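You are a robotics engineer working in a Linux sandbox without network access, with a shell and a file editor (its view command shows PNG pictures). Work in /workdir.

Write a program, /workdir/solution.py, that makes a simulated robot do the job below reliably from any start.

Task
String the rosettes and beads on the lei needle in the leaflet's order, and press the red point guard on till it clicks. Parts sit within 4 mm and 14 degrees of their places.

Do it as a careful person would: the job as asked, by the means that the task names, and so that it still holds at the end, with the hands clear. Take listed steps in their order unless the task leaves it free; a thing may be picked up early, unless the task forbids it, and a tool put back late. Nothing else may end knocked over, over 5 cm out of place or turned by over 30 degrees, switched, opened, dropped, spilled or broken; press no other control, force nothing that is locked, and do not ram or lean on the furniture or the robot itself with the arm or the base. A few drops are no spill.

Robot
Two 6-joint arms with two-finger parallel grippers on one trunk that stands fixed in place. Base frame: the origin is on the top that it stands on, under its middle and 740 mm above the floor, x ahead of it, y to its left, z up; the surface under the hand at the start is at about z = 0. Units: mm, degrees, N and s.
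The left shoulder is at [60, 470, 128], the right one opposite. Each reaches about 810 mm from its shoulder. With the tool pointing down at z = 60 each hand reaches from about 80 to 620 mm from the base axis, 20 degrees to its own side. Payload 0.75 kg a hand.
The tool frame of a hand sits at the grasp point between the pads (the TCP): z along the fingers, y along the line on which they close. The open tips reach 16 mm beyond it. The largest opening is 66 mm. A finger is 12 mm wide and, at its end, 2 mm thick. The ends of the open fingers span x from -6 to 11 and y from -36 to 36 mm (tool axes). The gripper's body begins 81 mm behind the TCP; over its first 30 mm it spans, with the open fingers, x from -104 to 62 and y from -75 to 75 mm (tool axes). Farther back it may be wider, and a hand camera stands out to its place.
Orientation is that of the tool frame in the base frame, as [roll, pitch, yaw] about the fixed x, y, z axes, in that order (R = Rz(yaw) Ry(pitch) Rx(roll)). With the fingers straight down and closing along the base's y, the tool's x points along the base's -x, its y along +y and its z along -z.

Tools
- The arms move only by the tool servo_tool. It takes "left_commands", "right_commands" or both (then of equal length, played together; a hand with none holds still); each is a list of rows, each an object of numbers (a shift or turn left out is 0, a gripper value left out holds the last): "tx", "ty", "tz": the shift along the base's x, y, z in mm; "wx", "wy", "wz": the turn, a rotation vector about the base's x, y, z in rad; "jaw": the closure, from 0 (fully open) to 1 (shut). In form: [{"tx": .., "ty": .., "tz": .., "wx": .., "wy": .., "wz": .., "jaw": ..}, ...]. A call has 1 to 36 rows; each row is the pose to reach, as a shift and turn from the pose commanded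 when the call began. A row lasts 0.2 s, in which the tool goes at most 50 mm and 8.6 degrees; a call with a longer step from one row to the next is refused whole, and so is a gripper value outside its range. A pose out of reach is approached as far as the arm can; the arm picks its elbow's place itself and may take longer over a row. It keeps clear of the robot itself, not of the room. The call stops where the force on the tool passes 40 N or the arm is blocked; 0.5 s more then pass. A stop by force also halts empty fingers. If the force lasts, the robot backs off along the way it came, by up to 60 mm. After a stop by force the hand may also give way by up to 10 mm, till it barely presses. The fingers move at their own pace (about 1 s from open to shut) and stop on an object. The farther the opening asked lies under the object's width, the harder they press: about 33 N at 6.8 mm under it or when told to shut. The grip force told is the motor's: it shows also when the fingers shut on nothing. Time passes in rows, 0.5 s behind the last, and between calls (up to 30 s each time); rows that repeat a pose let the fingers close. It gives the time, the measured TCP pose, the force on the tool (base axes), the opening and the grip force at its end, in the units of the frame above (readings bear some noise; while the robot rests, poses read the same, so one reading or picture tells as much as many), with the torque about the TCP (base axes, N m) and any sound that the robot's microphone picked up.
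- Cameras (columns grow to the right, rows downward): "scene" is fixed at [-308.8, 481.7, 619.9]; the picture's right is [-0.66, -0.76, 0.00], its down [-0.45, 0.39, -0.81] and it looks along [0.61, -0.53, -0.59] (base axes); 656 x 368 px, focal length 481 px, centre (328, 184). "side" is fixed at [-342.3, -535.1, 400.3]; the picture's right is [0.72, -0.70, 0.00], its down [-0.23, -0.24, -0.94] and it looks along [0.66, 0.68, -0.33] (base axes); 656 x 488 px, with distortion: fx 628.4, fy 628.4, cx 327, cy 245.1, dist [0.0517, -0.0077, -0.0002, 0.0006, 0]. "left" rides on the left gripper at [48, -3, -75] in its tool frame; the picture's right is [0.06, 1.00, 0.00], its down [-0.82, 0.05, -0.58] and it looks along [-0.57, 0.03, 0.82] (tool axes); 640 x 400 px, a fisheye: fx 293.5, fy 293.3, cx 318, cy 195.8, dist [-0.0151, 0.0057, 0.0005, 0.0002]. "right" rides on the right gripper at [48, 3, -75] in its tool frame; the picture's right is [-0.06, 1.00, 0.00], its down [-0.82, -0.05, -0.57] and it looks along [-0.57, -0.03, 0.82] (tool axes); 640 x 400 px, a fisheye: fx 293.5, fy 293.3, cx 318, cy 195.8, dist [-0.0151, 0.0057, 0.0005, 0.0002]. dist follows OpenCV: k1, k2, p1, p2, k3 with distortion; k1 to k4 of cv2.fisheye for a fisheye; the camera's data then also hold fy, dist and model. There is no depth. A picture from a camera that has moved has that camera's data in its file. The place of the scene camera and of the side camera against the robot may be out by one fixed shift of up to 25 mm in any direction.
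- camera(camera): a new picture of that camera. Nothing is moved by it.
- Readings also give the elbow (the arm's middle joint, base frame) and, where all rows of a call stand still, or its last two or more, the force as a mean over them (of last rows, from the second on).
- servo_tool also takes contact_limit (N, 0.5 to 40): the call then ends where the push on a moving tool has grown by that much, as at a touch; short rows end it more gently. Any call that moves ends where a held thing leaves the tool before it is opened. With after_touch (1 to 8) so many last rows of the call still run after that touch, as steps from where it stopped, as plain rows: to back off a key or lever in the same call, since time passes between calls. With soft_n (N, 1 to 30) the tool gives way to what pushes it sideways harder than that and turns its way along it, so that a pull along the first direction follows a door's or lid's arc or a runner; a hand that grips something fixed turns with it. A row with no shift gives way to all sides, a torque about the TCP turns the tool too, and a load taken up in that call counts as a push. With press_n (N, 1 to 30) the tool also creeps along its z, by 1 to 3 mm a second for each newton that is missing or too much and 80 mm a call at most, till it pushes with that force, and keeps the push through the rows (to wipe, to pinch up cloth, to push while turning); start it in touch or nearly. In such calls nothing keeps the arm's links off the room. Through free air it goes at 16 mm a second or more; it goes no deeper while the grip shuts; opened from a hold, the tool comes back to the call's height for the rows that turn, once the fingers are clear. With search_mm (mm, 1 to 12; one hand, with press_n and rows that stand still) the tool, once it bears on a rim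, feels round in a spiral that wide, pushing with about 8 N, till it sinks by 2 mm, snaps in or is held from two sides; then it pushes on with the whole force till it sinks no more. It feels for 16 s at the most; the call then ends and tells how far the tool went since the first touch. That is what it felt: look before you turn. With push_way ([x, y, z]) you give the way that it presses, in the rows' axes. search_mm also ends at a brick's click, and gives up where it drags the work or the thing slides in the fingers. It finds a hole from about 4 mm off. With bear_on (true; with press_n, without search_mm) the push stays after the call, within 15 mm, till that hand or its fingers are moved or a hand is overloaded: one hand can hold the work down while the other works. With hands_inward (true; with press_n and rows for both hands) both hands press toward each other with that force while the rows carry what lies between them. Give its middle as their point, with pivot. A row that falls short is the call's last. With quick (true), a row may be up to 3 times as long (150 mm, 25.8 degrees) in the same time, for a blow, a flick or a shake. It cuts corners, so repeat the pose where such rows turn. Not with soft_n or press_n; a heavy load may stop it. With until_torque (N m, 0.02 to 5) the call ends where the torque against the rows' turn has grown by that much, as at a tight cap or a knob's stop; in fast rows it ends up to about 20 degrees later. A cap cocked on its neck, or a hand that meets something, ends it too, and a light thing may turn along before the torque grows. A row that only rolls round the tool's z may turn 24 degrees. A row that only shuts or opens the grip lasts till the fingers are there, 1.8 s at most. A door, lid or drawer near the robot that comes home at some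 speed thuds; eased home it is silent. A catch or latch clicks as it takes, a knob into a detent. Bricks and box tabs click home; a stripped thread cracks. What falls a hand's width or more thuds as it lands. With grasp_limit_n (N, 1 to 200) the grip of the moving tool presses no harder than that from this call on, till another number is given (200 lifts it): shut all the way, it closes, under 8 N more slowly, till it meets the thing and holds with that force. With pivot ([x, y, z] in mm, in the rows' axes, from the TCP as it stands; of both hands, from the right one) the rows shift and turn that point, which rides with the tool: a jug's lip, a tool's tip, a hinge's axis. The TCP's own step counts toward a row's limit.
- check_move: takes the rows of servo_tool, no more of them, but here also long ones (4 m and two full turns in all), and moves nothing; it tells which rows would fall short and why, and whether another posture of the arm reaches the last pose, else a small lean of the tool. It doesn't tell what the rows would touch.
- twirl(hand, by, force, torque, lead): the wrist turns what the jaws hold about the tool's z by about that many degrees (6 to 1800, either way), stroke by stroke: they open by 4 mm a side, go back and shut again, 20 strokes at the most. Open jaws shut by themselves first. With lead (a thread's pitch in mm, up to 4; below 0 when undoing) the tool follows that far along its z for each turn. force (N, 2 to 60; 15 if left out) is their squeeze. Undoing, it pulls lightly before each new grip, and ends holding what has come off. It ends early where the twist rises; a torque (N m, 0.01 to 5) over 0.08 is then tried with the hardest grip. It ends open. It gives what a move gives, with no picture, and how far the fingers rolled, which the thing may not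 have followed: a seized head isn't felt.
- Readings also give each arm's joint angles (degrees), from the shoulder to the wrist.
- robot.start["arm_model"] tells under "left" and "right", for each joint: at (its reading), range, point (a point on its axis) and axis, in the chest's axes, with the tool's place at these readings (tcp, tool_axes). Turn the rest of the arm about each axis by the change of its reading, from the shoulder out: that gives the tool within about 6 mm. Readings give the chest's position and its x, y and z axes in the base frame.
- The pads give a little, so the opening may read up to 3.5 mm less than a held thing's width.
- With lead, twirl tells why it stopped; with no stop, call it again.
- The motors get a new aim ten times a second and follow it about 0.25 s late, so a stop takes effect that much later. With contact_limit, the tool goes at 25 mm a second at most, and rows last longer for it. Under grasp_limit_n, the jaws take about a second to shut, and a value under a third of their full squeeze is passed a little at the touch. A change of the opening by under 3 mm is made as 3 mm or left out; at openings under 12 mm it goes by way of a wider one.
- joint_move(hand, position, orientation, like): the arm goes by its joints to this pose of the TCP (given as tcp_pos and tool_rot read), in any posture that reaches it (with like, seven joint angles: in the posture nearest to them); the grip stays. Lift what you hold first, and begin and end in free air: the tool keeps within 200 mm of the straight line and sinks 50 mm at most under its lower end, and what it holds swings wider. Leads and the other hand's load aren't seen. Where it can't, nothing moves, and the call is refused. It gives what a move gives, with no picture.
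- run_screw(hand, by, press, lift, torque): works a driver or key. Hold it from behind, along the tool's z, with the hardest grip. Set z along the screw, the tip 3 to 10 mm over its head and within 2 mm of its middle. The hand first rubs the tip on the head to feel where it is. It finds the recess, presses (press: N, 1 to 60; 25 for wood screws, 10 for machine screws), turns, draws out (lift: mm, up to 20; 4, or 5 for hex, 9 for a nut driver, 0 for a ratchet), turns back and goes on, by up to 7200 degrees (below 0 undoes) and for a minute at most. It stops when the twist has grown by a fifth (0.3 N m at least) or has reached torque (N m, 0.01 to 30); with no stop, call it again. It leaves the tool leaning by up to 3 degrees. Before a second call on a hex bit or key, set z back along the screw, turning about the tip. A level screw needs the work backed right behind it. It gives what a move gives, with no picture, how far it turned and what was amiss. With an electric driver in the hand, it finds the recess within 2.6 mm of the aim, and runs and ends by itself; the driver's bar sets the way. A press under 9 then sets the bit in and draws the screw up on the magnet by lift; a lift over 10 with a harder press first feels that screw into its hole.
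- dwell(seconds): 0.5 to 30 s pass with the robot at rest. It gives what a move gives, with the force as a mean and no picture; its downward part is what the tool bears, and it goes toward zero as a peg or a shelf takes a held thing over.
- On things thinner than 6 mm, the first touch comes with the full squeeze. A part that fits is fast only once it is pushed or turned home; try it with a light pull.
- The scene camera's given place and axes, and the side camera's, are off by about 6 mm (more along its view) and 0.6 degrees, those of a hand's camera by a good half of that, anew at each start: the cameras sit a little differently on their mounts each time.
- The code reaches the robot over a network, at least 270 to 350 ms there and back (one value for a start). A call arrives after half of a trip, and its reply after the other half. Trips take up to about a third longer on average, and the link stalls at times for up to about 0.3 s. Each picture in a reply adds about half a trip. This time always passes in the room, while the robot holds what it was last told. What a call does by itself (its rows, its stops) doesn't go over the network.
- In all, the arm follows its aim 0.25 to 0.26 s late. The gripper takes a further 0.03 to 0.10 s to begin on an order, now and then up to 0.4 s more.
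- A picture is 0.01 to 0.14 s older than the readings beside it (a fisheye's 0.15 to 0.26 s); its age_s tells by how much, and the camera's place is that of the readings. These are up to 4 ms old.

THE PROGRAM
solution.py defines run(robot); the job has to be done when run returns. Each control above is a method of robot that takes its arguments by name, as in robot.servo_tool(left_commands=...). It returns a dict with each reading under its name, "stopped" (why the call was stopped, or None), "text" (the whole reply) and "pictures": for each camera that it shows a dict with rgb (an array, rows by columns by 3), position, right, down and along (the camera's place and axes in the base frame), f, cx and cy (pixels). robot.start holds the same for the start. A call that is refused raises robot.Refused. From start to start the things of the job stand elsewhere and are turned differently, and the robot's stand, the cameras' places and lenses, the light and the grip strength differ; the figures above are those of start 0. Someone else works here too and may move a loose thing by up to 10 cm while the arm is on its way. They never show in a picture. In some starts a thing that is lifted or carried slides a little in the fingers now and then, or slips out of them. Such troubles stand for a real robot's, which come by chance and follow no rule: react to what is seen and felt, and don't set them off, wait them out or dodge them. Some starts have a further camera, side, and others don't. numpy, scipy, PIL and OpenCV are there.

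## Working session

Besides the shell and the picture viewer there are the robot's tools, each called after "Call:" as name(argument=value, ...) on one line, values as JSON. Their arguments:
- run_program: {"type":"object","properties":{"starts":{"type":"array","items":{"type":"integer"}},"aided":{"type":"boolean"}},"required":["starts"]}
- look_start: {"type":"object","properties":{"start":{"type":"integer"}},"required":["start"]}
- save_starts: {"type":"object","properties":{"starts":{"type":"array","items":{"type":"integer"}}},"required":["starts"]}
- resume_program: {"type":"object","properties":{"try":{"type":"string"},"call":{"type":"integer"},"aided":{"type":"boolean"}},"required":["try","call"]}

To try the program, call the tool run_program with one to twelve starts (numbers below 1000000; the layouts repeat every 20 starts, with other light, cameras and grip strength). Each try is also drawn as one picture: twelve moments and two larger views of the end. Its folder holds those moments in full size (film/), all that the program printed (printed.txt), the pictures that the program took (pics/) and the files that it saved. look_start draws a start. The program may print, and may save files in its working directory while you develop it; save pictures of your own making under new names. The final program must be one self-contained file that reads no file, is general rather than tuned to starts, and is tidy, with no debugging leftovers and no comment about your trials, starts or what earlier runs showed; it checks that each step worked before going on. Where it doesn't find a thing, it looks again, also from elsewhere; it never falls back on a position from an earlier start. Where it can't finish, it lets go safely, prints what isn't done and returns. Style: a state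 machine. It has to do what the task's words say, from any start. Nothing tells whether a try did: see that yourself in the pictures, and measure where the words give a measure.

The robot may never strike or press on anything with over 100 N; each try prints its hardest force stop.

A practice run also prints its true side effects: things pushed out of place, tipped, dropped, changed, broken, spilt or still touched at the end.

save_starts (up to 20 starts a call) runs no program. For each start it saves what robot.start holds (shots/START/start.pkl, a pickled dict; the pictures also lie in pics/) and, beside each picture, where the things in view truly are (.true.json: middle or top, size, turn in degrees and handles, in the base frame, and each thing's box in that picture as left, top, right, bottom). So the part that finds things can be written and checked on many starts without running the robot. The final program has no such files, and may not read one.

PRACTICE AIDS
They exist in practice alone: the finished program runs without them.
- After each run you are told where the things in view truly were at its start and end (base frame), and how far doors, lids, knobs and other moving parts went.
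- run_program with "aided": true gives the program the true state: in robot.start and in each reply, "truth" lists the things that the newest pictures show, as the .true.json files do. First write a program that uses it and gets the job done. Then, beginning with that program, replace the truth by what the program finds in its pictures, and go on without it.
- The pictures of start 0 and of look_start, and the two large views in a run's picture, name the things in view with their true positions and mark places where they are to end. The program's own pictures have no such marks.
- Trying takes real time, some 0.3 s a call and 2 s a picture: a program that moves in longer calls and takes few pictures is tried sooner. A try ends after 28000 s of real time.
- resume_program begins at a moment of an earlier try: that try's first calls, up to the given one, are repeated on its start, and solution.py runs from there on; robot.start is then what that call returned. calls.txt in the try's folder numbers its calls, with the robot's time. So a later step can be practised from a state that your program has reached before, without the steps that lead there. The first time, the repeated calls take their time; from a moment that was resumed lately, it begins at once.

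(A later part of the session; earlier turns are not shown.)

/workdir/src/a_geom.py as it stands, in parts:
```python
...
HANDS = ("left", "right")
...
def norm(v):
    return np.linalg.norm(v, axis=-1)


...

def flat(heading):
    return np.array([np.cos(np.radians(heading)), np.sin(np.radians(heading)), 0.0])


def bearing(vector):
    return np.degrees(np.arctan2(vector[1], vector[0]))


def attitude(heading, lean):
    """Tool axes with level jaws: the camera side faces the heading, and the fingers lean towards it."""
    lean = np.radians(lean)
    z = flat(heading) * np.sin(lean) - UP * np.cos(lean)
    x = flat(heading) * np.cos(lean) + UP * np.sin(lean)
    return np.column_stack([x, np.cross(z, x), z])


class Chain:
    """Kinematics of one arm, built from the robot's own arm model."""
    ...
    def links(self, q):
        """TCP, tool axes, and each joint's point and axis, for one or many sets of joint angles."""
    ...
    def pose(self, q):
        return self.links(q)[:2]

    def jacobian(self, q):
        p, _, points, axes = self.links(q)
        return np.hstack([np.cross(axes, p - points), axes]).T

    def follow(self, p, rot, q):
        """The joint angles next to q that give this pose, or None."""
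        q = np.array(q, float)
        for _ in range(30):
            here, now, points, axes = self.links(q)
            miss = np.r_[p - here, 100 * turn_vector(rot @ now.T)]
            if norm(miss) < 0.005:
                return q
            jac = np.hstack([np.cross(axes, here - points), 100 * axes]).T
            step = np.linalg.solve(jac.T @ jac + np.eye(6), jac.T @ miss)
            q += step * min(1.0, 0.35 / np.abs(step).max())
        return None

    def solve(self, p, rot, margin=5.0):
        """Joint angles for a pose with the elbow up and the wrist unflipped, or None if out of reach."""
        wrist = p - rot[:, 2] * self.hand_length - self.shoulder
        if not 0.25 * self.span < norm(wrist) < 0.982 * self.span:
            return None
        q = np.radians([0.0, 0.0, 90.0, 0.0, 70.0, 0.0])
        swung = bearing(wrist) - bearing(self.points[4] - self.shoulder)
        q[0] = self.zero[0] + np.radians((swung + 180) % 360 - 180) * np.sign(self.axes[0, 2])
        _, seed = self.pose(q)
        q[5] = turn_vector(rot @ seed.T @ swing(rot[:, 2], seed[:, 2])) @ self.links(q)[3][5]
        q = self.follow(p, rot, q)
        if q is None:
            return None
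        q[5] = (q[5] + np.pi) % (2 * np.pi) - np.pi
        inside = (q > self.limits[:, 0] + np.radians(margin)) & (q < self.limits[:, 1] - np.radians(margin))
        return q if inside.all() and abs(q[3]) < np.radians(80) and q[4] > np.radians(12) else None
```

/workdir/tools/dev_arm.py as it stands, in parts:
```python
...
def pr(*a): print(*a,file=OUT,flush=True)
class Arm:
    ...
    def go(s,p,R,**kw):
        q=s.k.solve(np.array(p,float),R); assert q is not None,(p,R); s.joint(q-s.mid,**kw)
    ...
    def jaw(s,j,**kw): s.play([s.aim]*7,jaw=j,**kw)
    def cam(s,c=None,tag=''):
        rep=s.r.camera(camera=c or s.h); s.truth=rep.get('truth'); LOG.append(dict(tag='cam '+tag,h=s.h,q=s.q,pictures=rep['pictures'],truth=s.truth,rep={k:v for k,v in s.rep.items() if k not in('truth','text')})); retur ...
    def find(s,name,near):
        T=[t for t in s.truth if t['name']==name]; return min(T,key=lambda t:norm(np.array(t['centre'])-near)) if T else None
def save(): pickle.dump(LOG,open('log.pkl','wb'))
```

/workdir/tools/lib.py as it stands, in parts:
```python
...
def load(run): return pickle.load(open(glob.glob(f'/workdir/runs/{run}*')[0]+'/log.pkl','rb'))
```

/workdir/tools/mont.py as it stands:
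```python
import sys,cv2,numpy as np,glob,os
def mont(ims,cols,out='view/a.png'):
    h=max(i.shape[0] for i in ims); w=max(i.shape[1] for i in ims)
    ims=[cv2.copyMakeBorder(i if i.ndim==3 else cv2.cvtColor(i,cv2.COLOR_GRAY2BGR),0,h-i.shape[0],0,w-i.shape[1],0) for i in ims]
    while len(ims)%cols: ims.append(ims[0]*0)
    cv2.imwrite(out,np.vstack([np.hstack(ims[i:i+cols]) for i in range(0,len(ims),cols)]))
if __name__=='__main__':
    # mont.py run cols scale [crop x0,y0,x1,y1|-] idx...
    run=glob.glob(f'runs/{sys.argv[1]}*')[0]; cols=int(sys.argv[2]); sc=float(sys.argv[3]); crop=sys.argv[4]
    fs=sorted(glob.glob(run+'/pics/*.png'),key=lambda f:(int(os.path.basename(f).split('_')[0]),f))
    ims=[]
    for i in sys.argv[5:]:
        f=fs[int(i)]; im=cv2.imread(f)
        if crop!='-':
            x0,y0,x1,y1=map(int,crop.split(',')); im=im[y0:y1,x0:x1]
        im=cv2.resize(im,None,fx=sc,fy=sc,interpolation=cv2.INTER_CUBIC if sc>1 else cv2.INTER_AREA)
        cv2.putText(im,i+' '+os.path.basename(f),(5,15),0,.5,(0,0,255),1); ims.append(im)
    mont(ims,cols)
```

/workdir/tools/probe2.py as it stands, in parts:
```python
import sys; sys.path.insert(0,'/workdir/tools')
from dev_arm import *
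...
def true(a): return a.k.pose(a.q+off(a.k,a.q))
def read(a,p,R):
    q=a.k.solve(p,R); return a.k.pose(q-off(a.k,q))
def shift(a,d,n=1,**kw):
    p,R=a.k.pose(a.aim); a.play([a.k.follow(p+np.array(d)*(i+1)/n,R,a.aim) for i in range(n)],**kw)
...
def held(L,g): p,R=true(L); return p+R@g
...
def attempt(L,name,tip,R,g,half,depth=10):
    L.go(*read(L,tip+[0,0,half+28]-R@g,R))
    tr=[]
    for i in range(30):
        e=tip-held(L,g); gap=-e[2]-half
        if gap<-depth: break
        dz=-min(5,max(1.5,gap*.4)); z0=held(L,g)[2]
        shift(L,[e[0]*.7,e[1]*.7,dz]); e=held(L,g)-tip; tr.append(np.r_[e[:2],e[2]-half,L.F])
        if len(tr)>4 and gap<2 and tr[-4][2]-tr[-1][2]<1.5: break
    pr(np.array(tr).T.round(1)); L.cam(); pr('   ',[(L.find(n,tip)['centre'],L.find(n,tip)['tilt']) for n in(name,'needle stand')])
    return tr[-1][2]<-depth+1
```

```bash
cd /workdir; d=$(ls -d runs/* | tail -1); echo $d; cut -c1-170 $d/out.txt | sed 's/  */ /g' | grep -v '^right\|^chest' | head -70
```

```text
runs/012_start0
0 [ 0.55 -0.79 1.18] [-0.7 1.3 15.3] 12.9 None
1 [ 0.57 -0.81 1.25] [-0.5 1.3 18.6] 12.9 None
2 [ 0.61 -0.73 1.23] [-0.5 1.6 17.7] 12.9 None
3 [ 0.86 -0.79 1.27] [-1.2 3.7 20. ] 12.9 None
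 [([210.0, 50.0, 198.0], 8), ([210.0, 49.0, 103.0], 0)]
4 [ 0.89 -0.88 1.22] [-2.1 3.1 21.4] 12.9 None
5 [ 0.95 -0.89 1.19] [-0.2 2.2 22.1] 12.9 None
6 [ 0.89 -0.8 0.95] [ 0.1 1.4 23.3] 12.9 None
7 [ 1.01 -0.72 0.86] [-0.3 -1.5 24.8] 12.9 None
 [([210.0, 50.0, 198.0], 9), ([210.0, 49.0, 103.0], 0)]
8 [ 1.06 -0.61 0.82] [-1. -1.6 24.6] 12.9 None
9 [ 1.02 -0.6 0.88] [-0.3 -1.6 24.6] 12.9 None
10 [ 1.02 -0.69 0.66] [ 0.1 -2. 25. ] 12.9 None
11 [ 1.4 -0.58 0.71] [ 1.8 -2.5 25.8] 12.9 None
 [([210.0, 50.0, 198.0], 9), ([210.0, 49.0, 103.0], 0)]
12 [ 1.19 0.49 -3.48] [ 2.7 -5.1 23.7] 13.0 None
13 [ 1.17 0.65 -5.32] [ 1.8 -2.9 23.3] 13.0 None
14 [ 1.13 0.88 -9.52] [ 1.4 -1.7 24.3] 13.3 None
15 [ 1.12 0.83 -12.15] [ 1.4 0.5 25.6] 12.7 None
 [([210.0, 50.0, 198.0], 8), ([210.0, 49.0, 103.0], 0)]
16 [ 1.29 0.59 -15.1 ] [ 0.7 1.5 25.3] 12.7 None
 !! stopped in row 1 (left hand): the held thing left the tool; the commanded pose is now the measured one {}
17 [ -6.98 8.9 -63.12] [ 1. -0.4 1. ] 0.0 None
 [([210.0, 49.0, 199.0], 0), ([210.0, 49.0, 103.0], 0)]
time_s: 127.2
left_tcp_pos: [201.7, 74.2, 140.1]
left_tool_rot: [-174.4, -58.5, -86.8]
left_force: [1.0, -0.4, 1.0]
left_wrist_torque: [0.0, -0.02, -0.02]
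left_grip_width: 0.0
left_gripper_force: 26.0
left_joint angles: [63.6, -7.3, 0.0, 136.3, 114.6, 15.6, 52.3]
left_elbow: [69.2, 451.0, 433.0]
left joints allow a turn about the tool's z of: [230.0, -120.0]
stops so far: 1, the hardest at 41 N
stopped in row 1 (left hand): the held thing left the tool; the commanded pose is now the measured one
```

```bash
cd /workdir; cat > solution.py <<'E'
import sys; sys.path.insert(0,'/workdir/tools')
from probe2 import *
def run(robot):
    L=Arm(robot,'left'); tip=np.array([210,50,197.]); name='point guard'; g=np.array([0,-2.8,16.])
    R=attitude(-100,0)
    L.go(*read(L,[210,60,270],attitude(-100,58))); L.go(*read(L,[210,60,260],R),jaw=1); L.jaw(1); pr(L.w)
    L.go(*read(L,[210,50,245],R)); L.cam()
    for i in range(70):
        e=tip-held(L,g); shift(L,[e[0]*.7,e[1]*.7,-2.5]); pr(i,held(L,g)-tip,L.F,L.w,L.rep.get('heard'),L.k.pose(L.aim)[0]-L.p)
        if i%4==3: L.cam(); pr('   ',[(L.find(n,tip)['centre'],L.find(n,tip)['tilt']) for n in(name,'needle stand')])
        if L.rep.get('heard') or L.F[2]>34 or L.rep['stopped'] or e[2]>0: break
    L.cam(); L.cam('side');pr('   ',[(L.find(n,tip)['centre'],L.find(n,tip)['tilt']) for n in(name,'needle stand')])
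    pr(L.rep['text'])
    save()
E
```

```text
(no output)
```

Call:
resume_program(try="runs/011_start0", call=101, aided=true)

```text
start 0: the program ran to its end; ended at 151 s after 26 calls; force stops 0; side effects: needle guard is still touched; picture: runs/013_start0/film.png
truly, at the start (base frame, mm): large black bead middle [265.0, -276.0, 20.0], turned 78.0 degrees; blue rosette middle [180.0, 335.0, 21.0], turned -90.0 degrees; purple bead middle [137.0, -42.0, 16.0], turned 47.0 degrees; pink rosette middle [180.0, 175.0, 21.0], turned -90.0 degrees; green bead middle [181.0, -295.0, 7.0], turned 61.0 degrees; white rosette middle [180.0, 255.0, 21.0], turned -90.0 degrees; large black bead middle [312.0, -226.0, 20.0], turned -68.0 degrees; pink rosette middle [270.0, 255.0, 21.0], turned -90.0 degrees; purple bead middle [386.0, 50.0, 7.0], turned 171.0 degrees; white rosette middle [270.0, 335.0, 21.0], turned -90.0 degrees; green bead middle [313.0, 82.0, 16.0], turned -11.0 degrees; blue rosette middle [270.0, 175.0, 21.0], turned -90.0 degrees; point guard middle [319.0, 134.0, 16.0], turned 54.0 degrees; lei needle board middle [245.0, 50.0, 12.0], turned -90.0 degrees; needle stand middle [210.0, 50.0, 103.0], turned -90.0 degrees; lei leaflet middle [532.0, 117.0, 133.0], turned -90.0 degrees
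truly, at the end (base frame, mm): large black bead middle [265.0, -276.0, 20.0], turned 78.0 degrees; blue rosette middle [180.0, 335.0, 21.0], turned -90.0 degrees; purple bead middle [137.0, -42.0, 16.0], turned 47.0 degrees; pink rosette middle [180.0, 175.0, 21.0], turned -90.0 degrees; green bead middle [181.0, -295.0, 7.0], turned 61.0 degrees; white rosette middle [180.0, 255.0, 21.0], turned -90.0 degrees; large black bead middle [312.0, -226.0, 20.0], turned -68.0 degrees; pink rosette middle [270.0, 255.0, 21.0], turned -90.0 degrees; purple bead middle [386.0, 50.0, 7.0], turned 171.0 degrees; white rosette middle [270.0, 335.0, 21.0], turned -90.0 degrees; green bead middle [313.0, 82.0, 16.0], turned -11.0 degrees; blue rosette middle [270.0, 175.0, 21.0], turned -90.0 degrees; point guard middle [210.0, 50.0, 198.0], turned 132.0 degrees; needle stand middle [210.0, 49.0, 103.0], turned -90.0 degrees; lei needle board middle [245.0, 50.0, 12.0], turned -90.0 degrees; lei leaflet middle [532.0, 117.0, 133.0], turned -90.0 degrees
```

```bash
cd /workdir; d=$(ls -d runs/* | tail -1); echo $d; cut -c1-170 $d/out.txt | sed 's/  */ /g' | grep -v '^right\|^chest' | head -90
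```

```text
runs/013_start0
0.0
0 [ 3.26 -2.13 38.61] [ 0.8 -2. 1.1] 0.0 None [-4.01 1.36 -9.12]
1 [ 1.67 -2.21 32.52] [ 1.3 -3. 1.7] 0.0 None [-4.69 2.95 -5.52]
2 [ 0.66 -0.37 26.22] [ 1.7 -4.1 1.2] 0.0 None [-4.86 2.7 -1.72]
3 [-0.2 -1.3 24.84] [ 1.9 -3.9 1.2] 0.0 None [-4.43 3.86 -2.82]
 [([210.0, 50.0, 198.0], 7), ([210.0, 49.0, 103.0], 0)]
4 [-0.37 -0.24 22.13] [ 2.4 -3.9 1.6] 0.0 None [-4.09 3.67 -2.62]
5 [-0.47 -0.38 20.32] [ 1.8 -3.4 1.7] 0.0 None [-3.73 3.93 -3.32]
6 [-0.55 -0.82 16.84] [ 1.2 -3.5 1.1] 0.0 None [-3.3 4.6 -2.32]
7 [-0.73 0.14 14.22] [ 1.7 -4.1 1.3] 0.0 None [-2.72 4.17 -2.22]
 [([210.0, 50.0, 198.0], 7), ([210.0, 49.0, 103.0], 0)]
8 [-0.89 0.44 14.11] [ 1.1 -4.4 3.4] 0.0 None [-2. 3.68 -4.62]
9 [-0.74 0.28 14.12] [ 0.6 -2.4 4.8] 0.0 None [-1.48 3.46 -7.12]
10 [-0.7 0.18 14.11] [ 0.5 -1.7 6.4] 0.0 None [-0.97 3.27 -9.62]
11 [-0.69 0.49 14.09] [ 0.5 -3. 8.1] 0.0 None [ -0.47 2.75 -12.12]
 [([210.0, 50.0, 198.0], 8), ([210.0, 49.0, 103.0], 0)]
12 [-0.46 -0.1 14.1 ] [ 0.8 -3. 9.2] 0.0 None [ -0.19 2.9 -14.62]
13 [-0.54 -0.37 13.99] [ 0.6 -2.1 8.9] 0.0 None [ 0.23 3.17 -17.02]
 !! None {'heard': 'snap'}
14 [-0.19 -0.99 14. ] [ 0.4 -3. 11.7] 0.0 snap [ 0.31 3.93 -19.52]
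 [([210.0, 50.0, 198.0], 3), ([210.0, 49.0, 103.0], 0)]
time_s: 150.1
left_tcp_pos: [205.8, 47.5, 223.4]
left_tool_rot: [-179.5, -3.4, -102.2]
left_force: [0.4, -3.0, 11.7]
left_wrist_torque: [0.04, 0.04, 0.06]
left_grip_width: 0.0
left_gripper_force: 25.9
left_joint angles: [70.3, 15.3, 0.0, 70.7, 1.4, 90.8, 148.1]
left_elbow: [105.9, 341.0, 402.0]
left joints allow a turn about the tool's z of: [320.0, -20.0]
heard: snap
stops so far: 1, the hardest at 41 N
```

```bash
cd /workdir; tail -3 runs/013_start0/calls.txt; cat > solution.py <<'E'
import sys; sys.path.insert(0,'/workdir/tools')
from probe2 import *
def run(robot):
    L=Arm(robot,'left'); tip=np.array([210,50,197.]); name='point guard'; g=np.array([0,-2.8,16.])
    R=attitude(-100,0)
    def see(): L.cam(); pr('   ',[(L.find(n,tip)['centre'],L.find(n,tip)['tilt']) for n in(name,'needle stand')])
    for i in range(30):
        e=tip-held(L,g); shift(L,[e[0]*.7,e[1]*.7,-2.5]); pr(i,held(L,g)-tip,L.F,L.w,L.rep.get('heard'))
        if i%4==3: see()
        if L.F[2]>30 or L.rep['stopped'] or e[2]>0: break
    see(); L.aim=L.q.copy() if 0 else L.aim
    shift(L,[0,0,100],10); L.jaw(.5); see()
    pr(L.rep['text'])
    save()
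E
```

```text
125 150.1 s servo_tool
126 150.4 s camera
127 150.8 s camera
```

Call:
resume_program(try="runs/013_start0", call=127, aided=true)

```text
start 0: the program ran to its end; ended at 167 s after 15 calls; force stops 0; side effects: none; picture: runs/014_start0/film.png
truly, at the start (base frame, mm): large black bead middle [265.0, -276.0, 20.0], turned 78.0 degrees; blue rosette middle [180.0, 335.0, 21.0], turned -90.0 degrees; purple bead middle [137.0, -42.0, 16.0], turned 47.0 degrees; pink rosette middle [180.0, 175.0, 21.0], turned -90.0 degrees; green bead middle [181.0, -295.0, 7.0], turned 61.0 degrees; white rosette middle [180.0, 255.0, 21.0], turned -90.0 degrees; large black bead middle [312.0, -226.0, 20.0], turned -68.0 degrees; pink rosette middle [270.0, 255.0, 21.0], turned -90.0 degrees; purple bead middle [386.0, 50.0, 7.0], turned 171.0 degrees; white rosette middle [270.0, 335.0, 21.0], turned -90.0 degrees; green bead middle [313.0, 82.0, 16.0], turned -11.0 degrees; blue rosette middle [270.0, 175.0, 21.0], turned -90.0 degrees; point guard middle [319.0, 134.0, 16.0], turned 54.0 degrees; lei needle board middle [245.0, 50.0, 12.0], turned -90.0 degrees; needle stand middle [210.0, 50.0, 103.0], turned -90.0 degrees; lei leaflet middle [532.0, 117.0, 133.0], turned -90.0 degrees
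truly, at the end (base frame, mm): large black bead middle [265.0, -276.0, 20.0], turned 78.0 degrees; blue rosette middle [180.0, 335.0, 21.0], turned -90.0 degrees; purple bead middle [137.0, -42.0, 16.0], turned 47.0 degrees; pink rosette middle [180.0, 175.0, 21.0], turned -90.0 degrees; green bead middle [181.0, -295.0, 7.0], turned 61.0 degrees; white rosette middle [180.0, 255.0, 21.0], turned -90.0 degrees; large black bead middle [312.0, -226.0, 20.0], turned -68.0 degrees; pink rosette middle [270.0, 255.0, 21.0], turned -90.0 degrees; purple bead middle [386.0, 50.0, 7.0], turned 171.0 degrees; white rosette middle [270.0, 335.0, 21.0], turned -90.0 degrees; green bead middle [313.0, 82.0, 16.0], turned -11.0 degrees; blue rosette middle [270.0, 175.0, 21.0], turned -90.0 degrees; point guard middle [210.0, 49.0, 198.0], turned 132.0 degrees; needle stand middle [210.0, 49.0, 103.0], turned -90.0 degrees; lei needle board middle [245.0, 50.0, 12.0], turned -90.0 degrees; teal t-shirt middle [465.0, -506.0, 28.0], its own corners (two of the hem, then the upper outer ends) [[402.0, -488.0, 2.0], [431.0, -575.0, 2.0], [461.0, -602.0, 1.0], [421.0, -424.0, 1.0]], the middle of its top edge [565.0, -527.0, 2.0], 20% lying open
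```

```bash
cd /workdir; d=$(ls -d runs/* | tail -1); echo $d; cut -c1-170 $d/out.txt | sed 's/  */ /g' | grep -v '^right\|^chest' | head -90; tail -2 $d/calls.txt
```

```text
runs/014_start0
0 [-0.15 -0.99 14. ] [ 0.7 -3.8 12.8] 0.0 None
1 [-0.12 -1.01 13.99] [ 0.7 -3.5 15.1] 0.0 None
2 [-0.16 -0.95 13.98] [ 0.2 -3.1 17.2] 0.0 None
3 [-0.02 -0.44 13.87] [ 0.7 -4.3 18.4] 0.0 None
 [([210.0, 50.0, 198.0], 3), ([210.0, 49.0, 103.0], 0)]
4 [-0.01 -0.51 13.87] [-0.1 -2.3 20.9] 0.0 None
5 [ 0.14 -0.44 13.87] [ 0. -3.8 21.9] 0.0 None
6 [ 0.18 -0.54 13.87] [ 0.4 -2.8 25.2] 0.0 None
7 [ 0.5 -0.75 13.97] [ 1.1 -1.8 27.5] 0.0 None
 [([210.0, 49.0, 198.0], 1), ([210.0, 49.0, 103.0], 0)]
8 [ 0.83 -1.25 14.18] [ 0.3 -3. 30.2] 0.0 None
 [([210.0, 49.0, 198.0], 0), ([210.0, 49.0, 103.0], 0)]
 [([210.0, 49.0, 198.0], 0), ([210.0, 49.0, 103.0], 0)]
time_s: 166.8
left_tcp_pos: [205.4, 54.7, 289.6]
left_tool_rot: [179.5, -1.7, -102.6]
left_force: [-0.8, 3.5, -1.8]
left_mean force: [-1.3, 3.66, -2.22]
left_wrist_torque: [-0.05, 0.01, -0.03]
left_grip_width: 33.0
left_gripper_force: 0.1
left_joint angles: [70.1, 18.4, 0.0, 53.1, 1.4, 107.3, 147.9]
left_elbow: [111.2, 328.0, 394.0]
left joints allow a turn about the tool's z of: [320.0, -20.0]
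stops so far: 1, the hardest at 41 N
141 166.8 s servo_tool
142 167.1 s camera
```

```bash
cd /workdir; python3 - <<'E'
import sys,json; sys.path.insert(0,'tools')
from mont import *
ims=[]
for s in [1,2,4,6,9,12,14,17,221,463,705,947,1189,1431,1673,2157]:
    im=cv2.imread(f'shots/{s}/pics/000_{"left" if len(ims)%2 else "right"}.png'); im=cv2.resize(im,None,fx=.75,fy=.75,interpolation=cv2.INTER_AREA); cv2.putText(im,str(s),(5,15),0,.5,(0,0,255),1); ims.append(im)
mont(ims,4)
ims=[]
for s in range(20):
    im=cv2.imread(f'shots/{s}/pics/000_side.png'); T=[t for t in json.load(open(f'shots/{s}/pics/000_side.true.json'))['things'] if 'leaflet' in t['name']][0]
    x0,y0,x1,y1=T['box']; im=cv2.resize(im[max(y0,0):y1,x0:x1],(380,330),interpolation=cv2.INTER_CUBIC); cv2.putText(im,str(s),(5,15),0,.5,(0,0,255),1); ims.append(im)
mont(ims,5,'view/b.png')
E
```

```text
Traceback (most recent call last):
  File "<stdin>", line 10, in <module>
cv2.error: OpenCV(4.12.0) /io/opencv/modules/imgproc/src/resize.cpp:4208: error: (-215:Assertion failed) !ssize.empty() in function 'resize'
```

View /workdir/view/a.png

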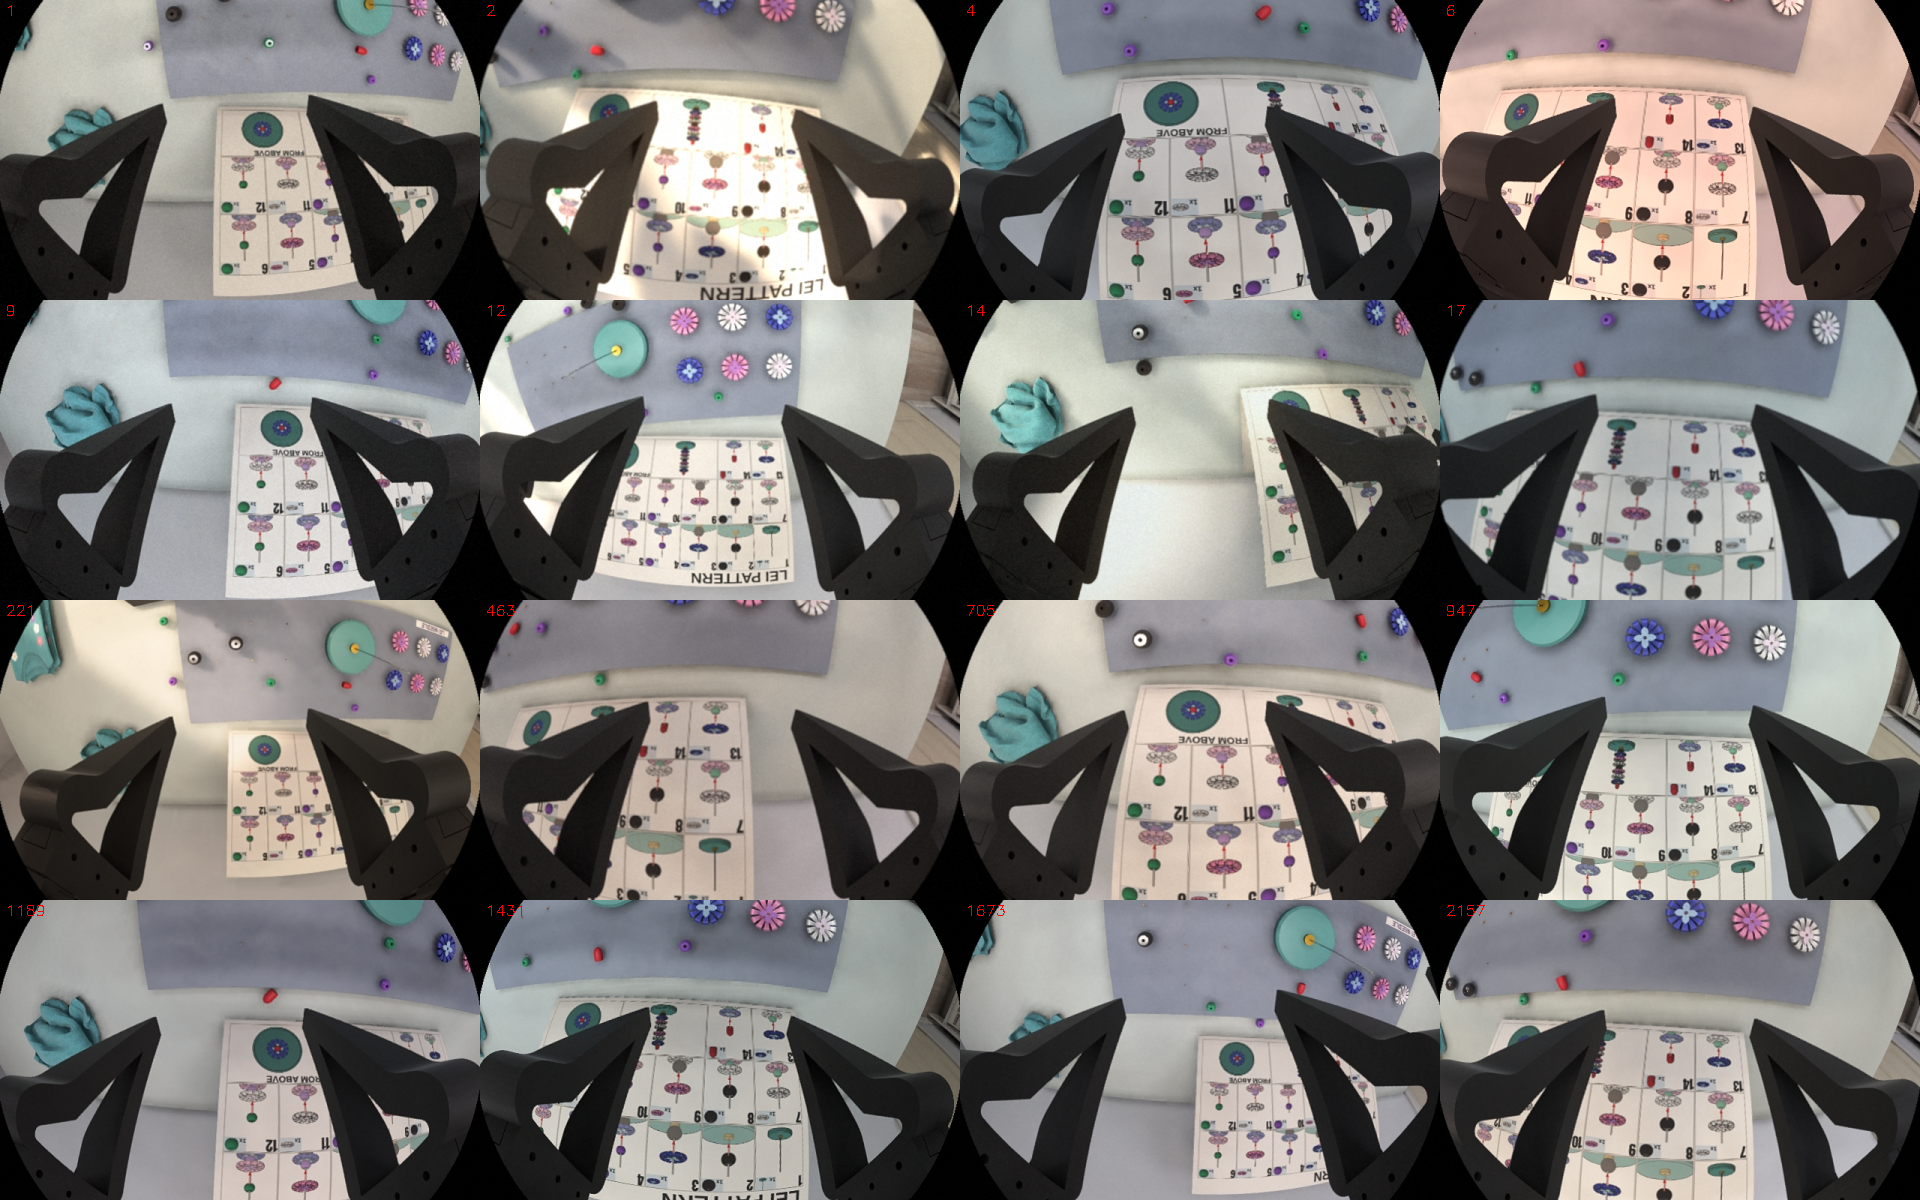

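View /workdir/view/b.png

```text
The path /workdir/view/b.png does not exist. Please provide a valid path.
```

```bash
cd /workdir; python3 - <<'E'
import sys,json; sys.path.insert(0,'tools')
from lib import *
st=pickle.load(open('shots/0/start.pkl','rb')); P=st['pictures']
def ray(c,uv):
    x=(uv[0]-c['cx'])/c['f']; y=(uv[1]-c['cy'])/c.get('fy',c['f'])
    d=np.array(c['right'])*x+np.array(c['down'])*y+np.array(c['along']); return np.array(c['position']),d/np.linalg.norm(d)
def plane(c,a,b):
    o,d1=ray(c,a); _,d2=ray(c,b); n=np.cross(d1,d2); return n,n@o
n1,d1=plane(P['scene'],(433,240),(590,0)); n2,d2=plane(P['side'],(213,297),(96,0))
for z in (100,200,400): print(np.linalg.solve(np.array([n1,n2,[0,0,1]]),[d1,d2,z]))
def tri(a,b):
    o1,d1=ray(P['scene'],a); o2,d2=ray(P['side'],b); t=np.linalg.lstsq(np.c_[d1,-d2],o2-o1,rcond=None)[0]; return (o1+d1*t[0]+o2+d2*t[1])/2
def onz(c,uv,z): o,d=ray(P[c],uv); return o+d*(z-o[2])/d[2]
print('leaflet bl',tri((126,235),(315,234)),'br',tri((326,157),(505,291)),'tr',tri((257,31),(576,106)))
print('base',[onz('scene',u,0) for u in((491,170),(510,190),(560,203),(600,212),(630,195))])
print([onz('side',u,0) for u in((160,265),(135,280),(60,295),(0,297))])
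print(st['arm_model']['left']['range'],st['arm_model']['left']['point'])
im=cv2.imread('runs/011_start0/pics/116_side.png'); a=cv2.resize(im[20:260,130:370],None,fx=4,fy=4,interpolation=cv2.INTER_CUBIC)
im=cv2.imread('runs/011_start0/pics/034_side.png'); b=cv2.resize(im[90:330,210:450],None,fx=4,fy=4,interpolation=cv2.INTER_CUBIC)
cv2.imwrite('view/a.png',(255*(np.hstack([a,b])/255.)**.6).astype('uint8'))
E
```

```text
[  4.75  -10.478 100.   ]
[-26.641 -10.003 200.   ]
[-89.424  -9.054 400.   ]
leaflet bl [455.596 326.706   5.485] br [ 397.051 -120.978   31.728] tr [600.839 -98.532 270.942]
base [array([ 126.094, -383.788,    0.   ]), array([  56.178, -349.796,    0.   ]), array([ -36.138, -388.346,    0.   ]), array([-103.476, -421.694,    0.   ]), array([-119.299, -525.473,    0.   ])]
[array([163.209, 408.998,   0.   ]), array([ 98.186, 376.632,   0.   ]), array([-15.813, 402.205,   0.   ]), array([-85.818, 459.368,  -0.   ])]
[[-175.0, 175.0], [-104.0, 70.0], [0.0, 0.0], [2.0, 178.0], [-175.0, 175.0], [-105.0, 126.0], [-175.0, 175.0]] [[60.0, 470.0, -48.0], [60.0, 470.0, 0.0], [60.0, 470.0, 0.0], [114.0, 406.4, 294.3], [240.9, 257.0, 334.1], [304.3, 182.3, 354.1], [302.8, 183.9, 249.3]]
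```

View /workdir/view/a.png

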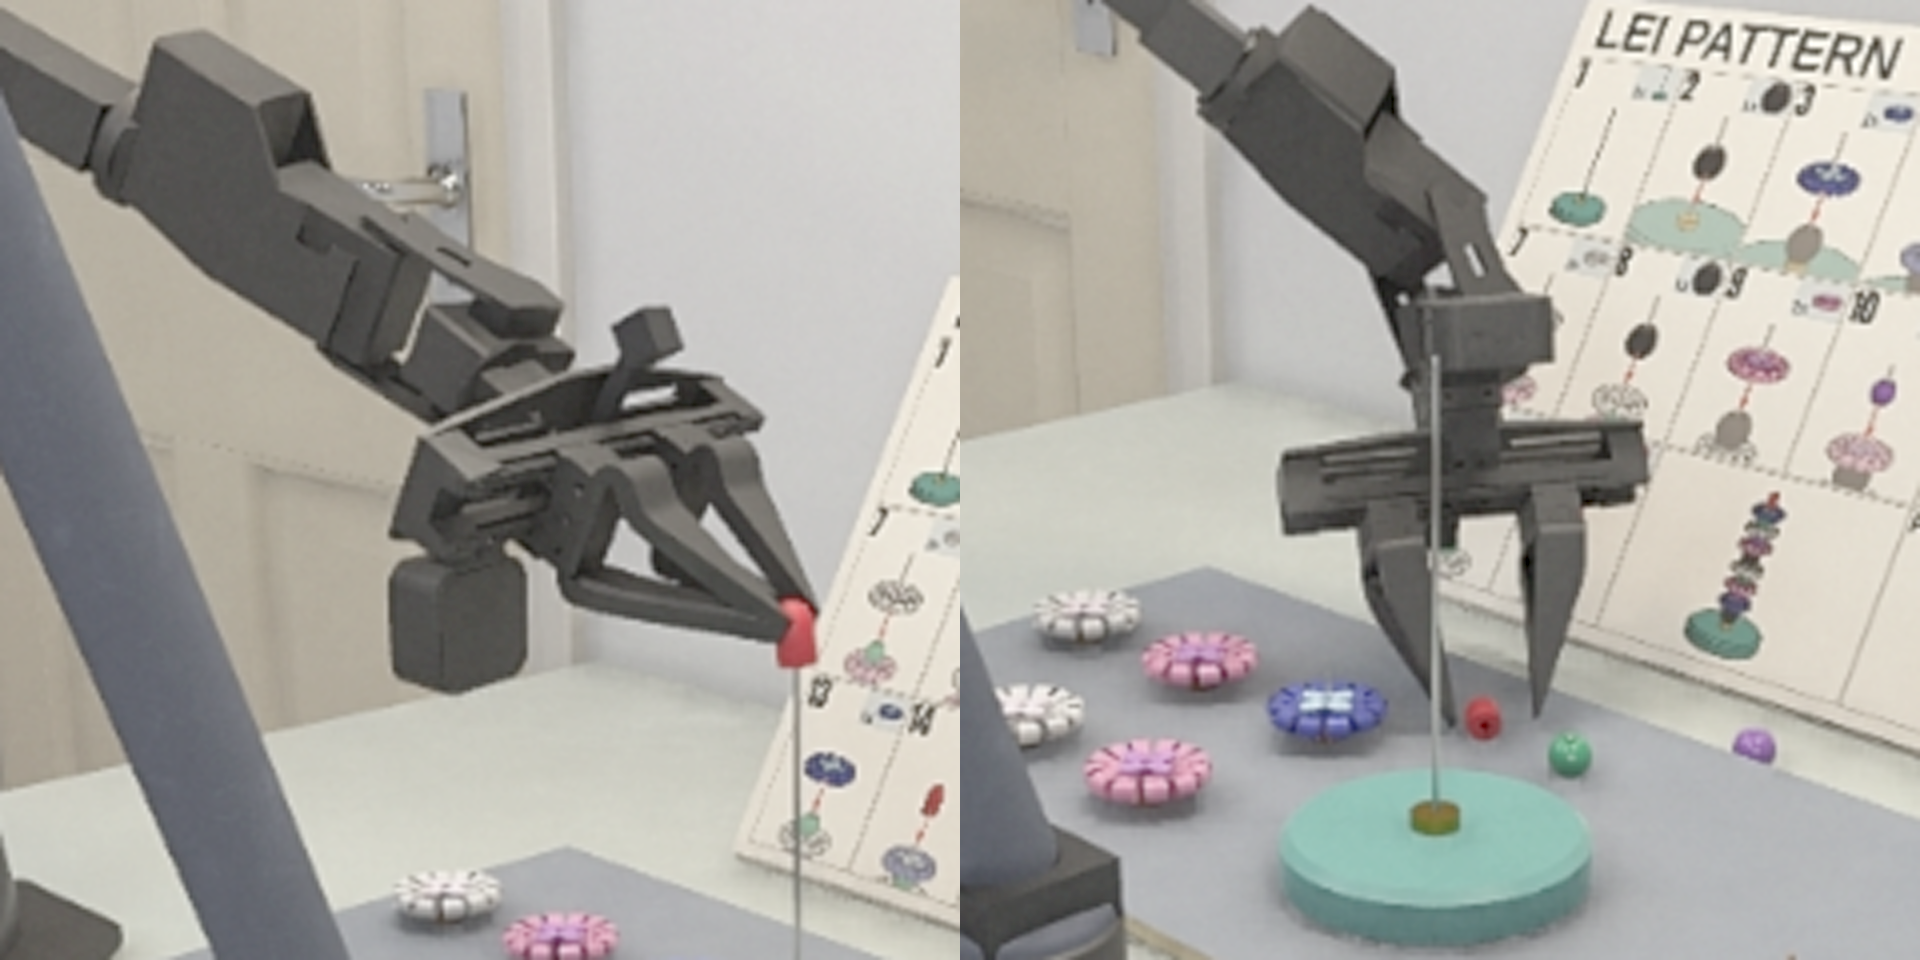

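```bash
cd /workdir; python3 - <<'E'
s=open('src/a_geom.py').read()
i=s.index('    def jacobian'); j=s.index('    def follow')
s=s[:i]+s[j:]
i=s.index('    def solve')
s=s[:i]+'''    def allows(self, q):
        """Whether the joints keep off their limits, off full stretch and off the wrist's dead point."""
        if q is None:
            return False
        inside = np.all((q > self.limits[:, 0] + np.radians(5)) & (q < self.limits[:, 1] - np.radians(5)))
        stretch = norm(self.links(q)[2][4] - self.shoulder) / self.span
        return bool(inside and 0.3 < stretch < 0.975 and abs(q[3]) < np.radians(115) and q[4] > np.radians(16))

    def solve(self, p, rot):
        """Joint angles for a pose with the elbow up and the wrist unflipped, or None if out of reach."""
        wrist = p - rot[:, 2] * self.hand_length - self.shoulder
        if not 0.3 < norm(wrist) / self.span < 0.975:
            return None
        q = np.radians([0.0, 0.0, 90.0, 0.0, 70.0, 0.0])
        swung = bearing(wrist) - bearing(self.points[4] - self.shoulder)
        q[0] = self.zero[0] + np.radians(wrapped(swung)) * np.sign(self.axes[0, 2])
        seed = self.pose(q)[1]
        q = self.follow(wrist + self.shoulder + seed[:, 2] * self.hand_length, seed, q)
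        if q is None:
            return None
        for joint, before, after in ((3, 4, None), (4, 5, rot[:, 2]), (5, None, rot[:, 0])):
            _, now, _, axes = self.links(q)
            if joint == 3:
                after = np.cross(axes[3], rot[:, 2]) * np.sign(np.cross(axes[3], now[:, 2]) @ axes[4] * q[4])
            before = now[:, 0] if before is None else axes[4] if joint == 3 else now[:, 2]
            q[joint] += np.arctan2(np.cross(before, after) @ axes[joint], before @ after)
        q = self.follow(p, rot, np.radians(wrapped(np.degrees(q))))
        return q if self.allows(q) else None
'''
s=s.replace('''def flat(heading)''','''def wrapped(degrees):
    return (degrees + 180) % 360 - 180


def flat(heading)''')
open('src/a_geom.py','w').write(s)
E
cat > /tmp/t.py <<'E'
import sys,pickle,time; sys.path.insert(0,'/workdir/src')
from a_geom import *
st=pickle.load(open('/workdir/shots/0/start.pkl','rb'))
for h in HANDS:
    k=Chain(st,h); print(np.degrees(k.zero),k.axes.round(2),k.points.round(1),k.span,k.hand_length)
    rng=np.random.default_rng(0); n=ok=0; t=time.time()
    for i in range(300):
        q=np.radians([rng.uniform(-60,110),rng.uniform(-50,60),rng.uniform(30,150),rng.uniform(-110,110),rng.uniform(20,120),rng.uniform(-170,170)])
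        p,R=k.pose(q)
        if not k.allows(q) or norm((k.links(q)[2][4]-k.shoulder)[:2])<150: continue
        n+=1; s=k.solve(p,R); ok+= s is not None and np.abs(s-q).max()<1e-2
    print(n,ok,(time.time()-t)/n)
E
python3 /tmp/t.py
```

```text
[4.966e+01 4.610e+00 7.389e+01 8.000e-02 1.027e+02 4.946e+01] [[ 0.    0.   -1.  ]
 [ 0.76  0.65  0.  ]
 [ 0.76  0.65  0.  ]
 [-0.63  0.75 -0.2 ]
 [ 0.76  0.65 -0.  ]
 [ 0.01 -0.02  1.  ]] [[ 59.7 470.   80. ]
 [ 59.7 470.  128. ]
 [113.7 406.4 422.3]
 [240.6 257.  462.1]
 [304.  182.3 482.1]
 [302.5 183.9 377.3]] 605.9160098225232 199.74215879478226
227 225 0.004583408128847635
[ 5.166e+01  1.534e+01  7.078e+01 -1.000e-02  9.528e+01  5.142e+01] [[ 0.    0.    1.  ]
 [-0.78  0.62  0.  ]
 [-0.78  0.62  0.  ]
 [ 0.62  0.78  0.07]
 [-0.78  0.62 -0.  ]
 [-0.02 -0.02 -1.  ]] [[  59.7 -470.    80. ]
 [  59.7 -470.   128. ]
 [ 144.6 -362.7  401.6]
 [ 268.3 -206.2  415.1]
 [ 330.2 -127.9  421.9]
 [ 328.7 -130.   317.2]] 605.8897886270422 199.7591299540524
227 225 0.004511010804365385
```

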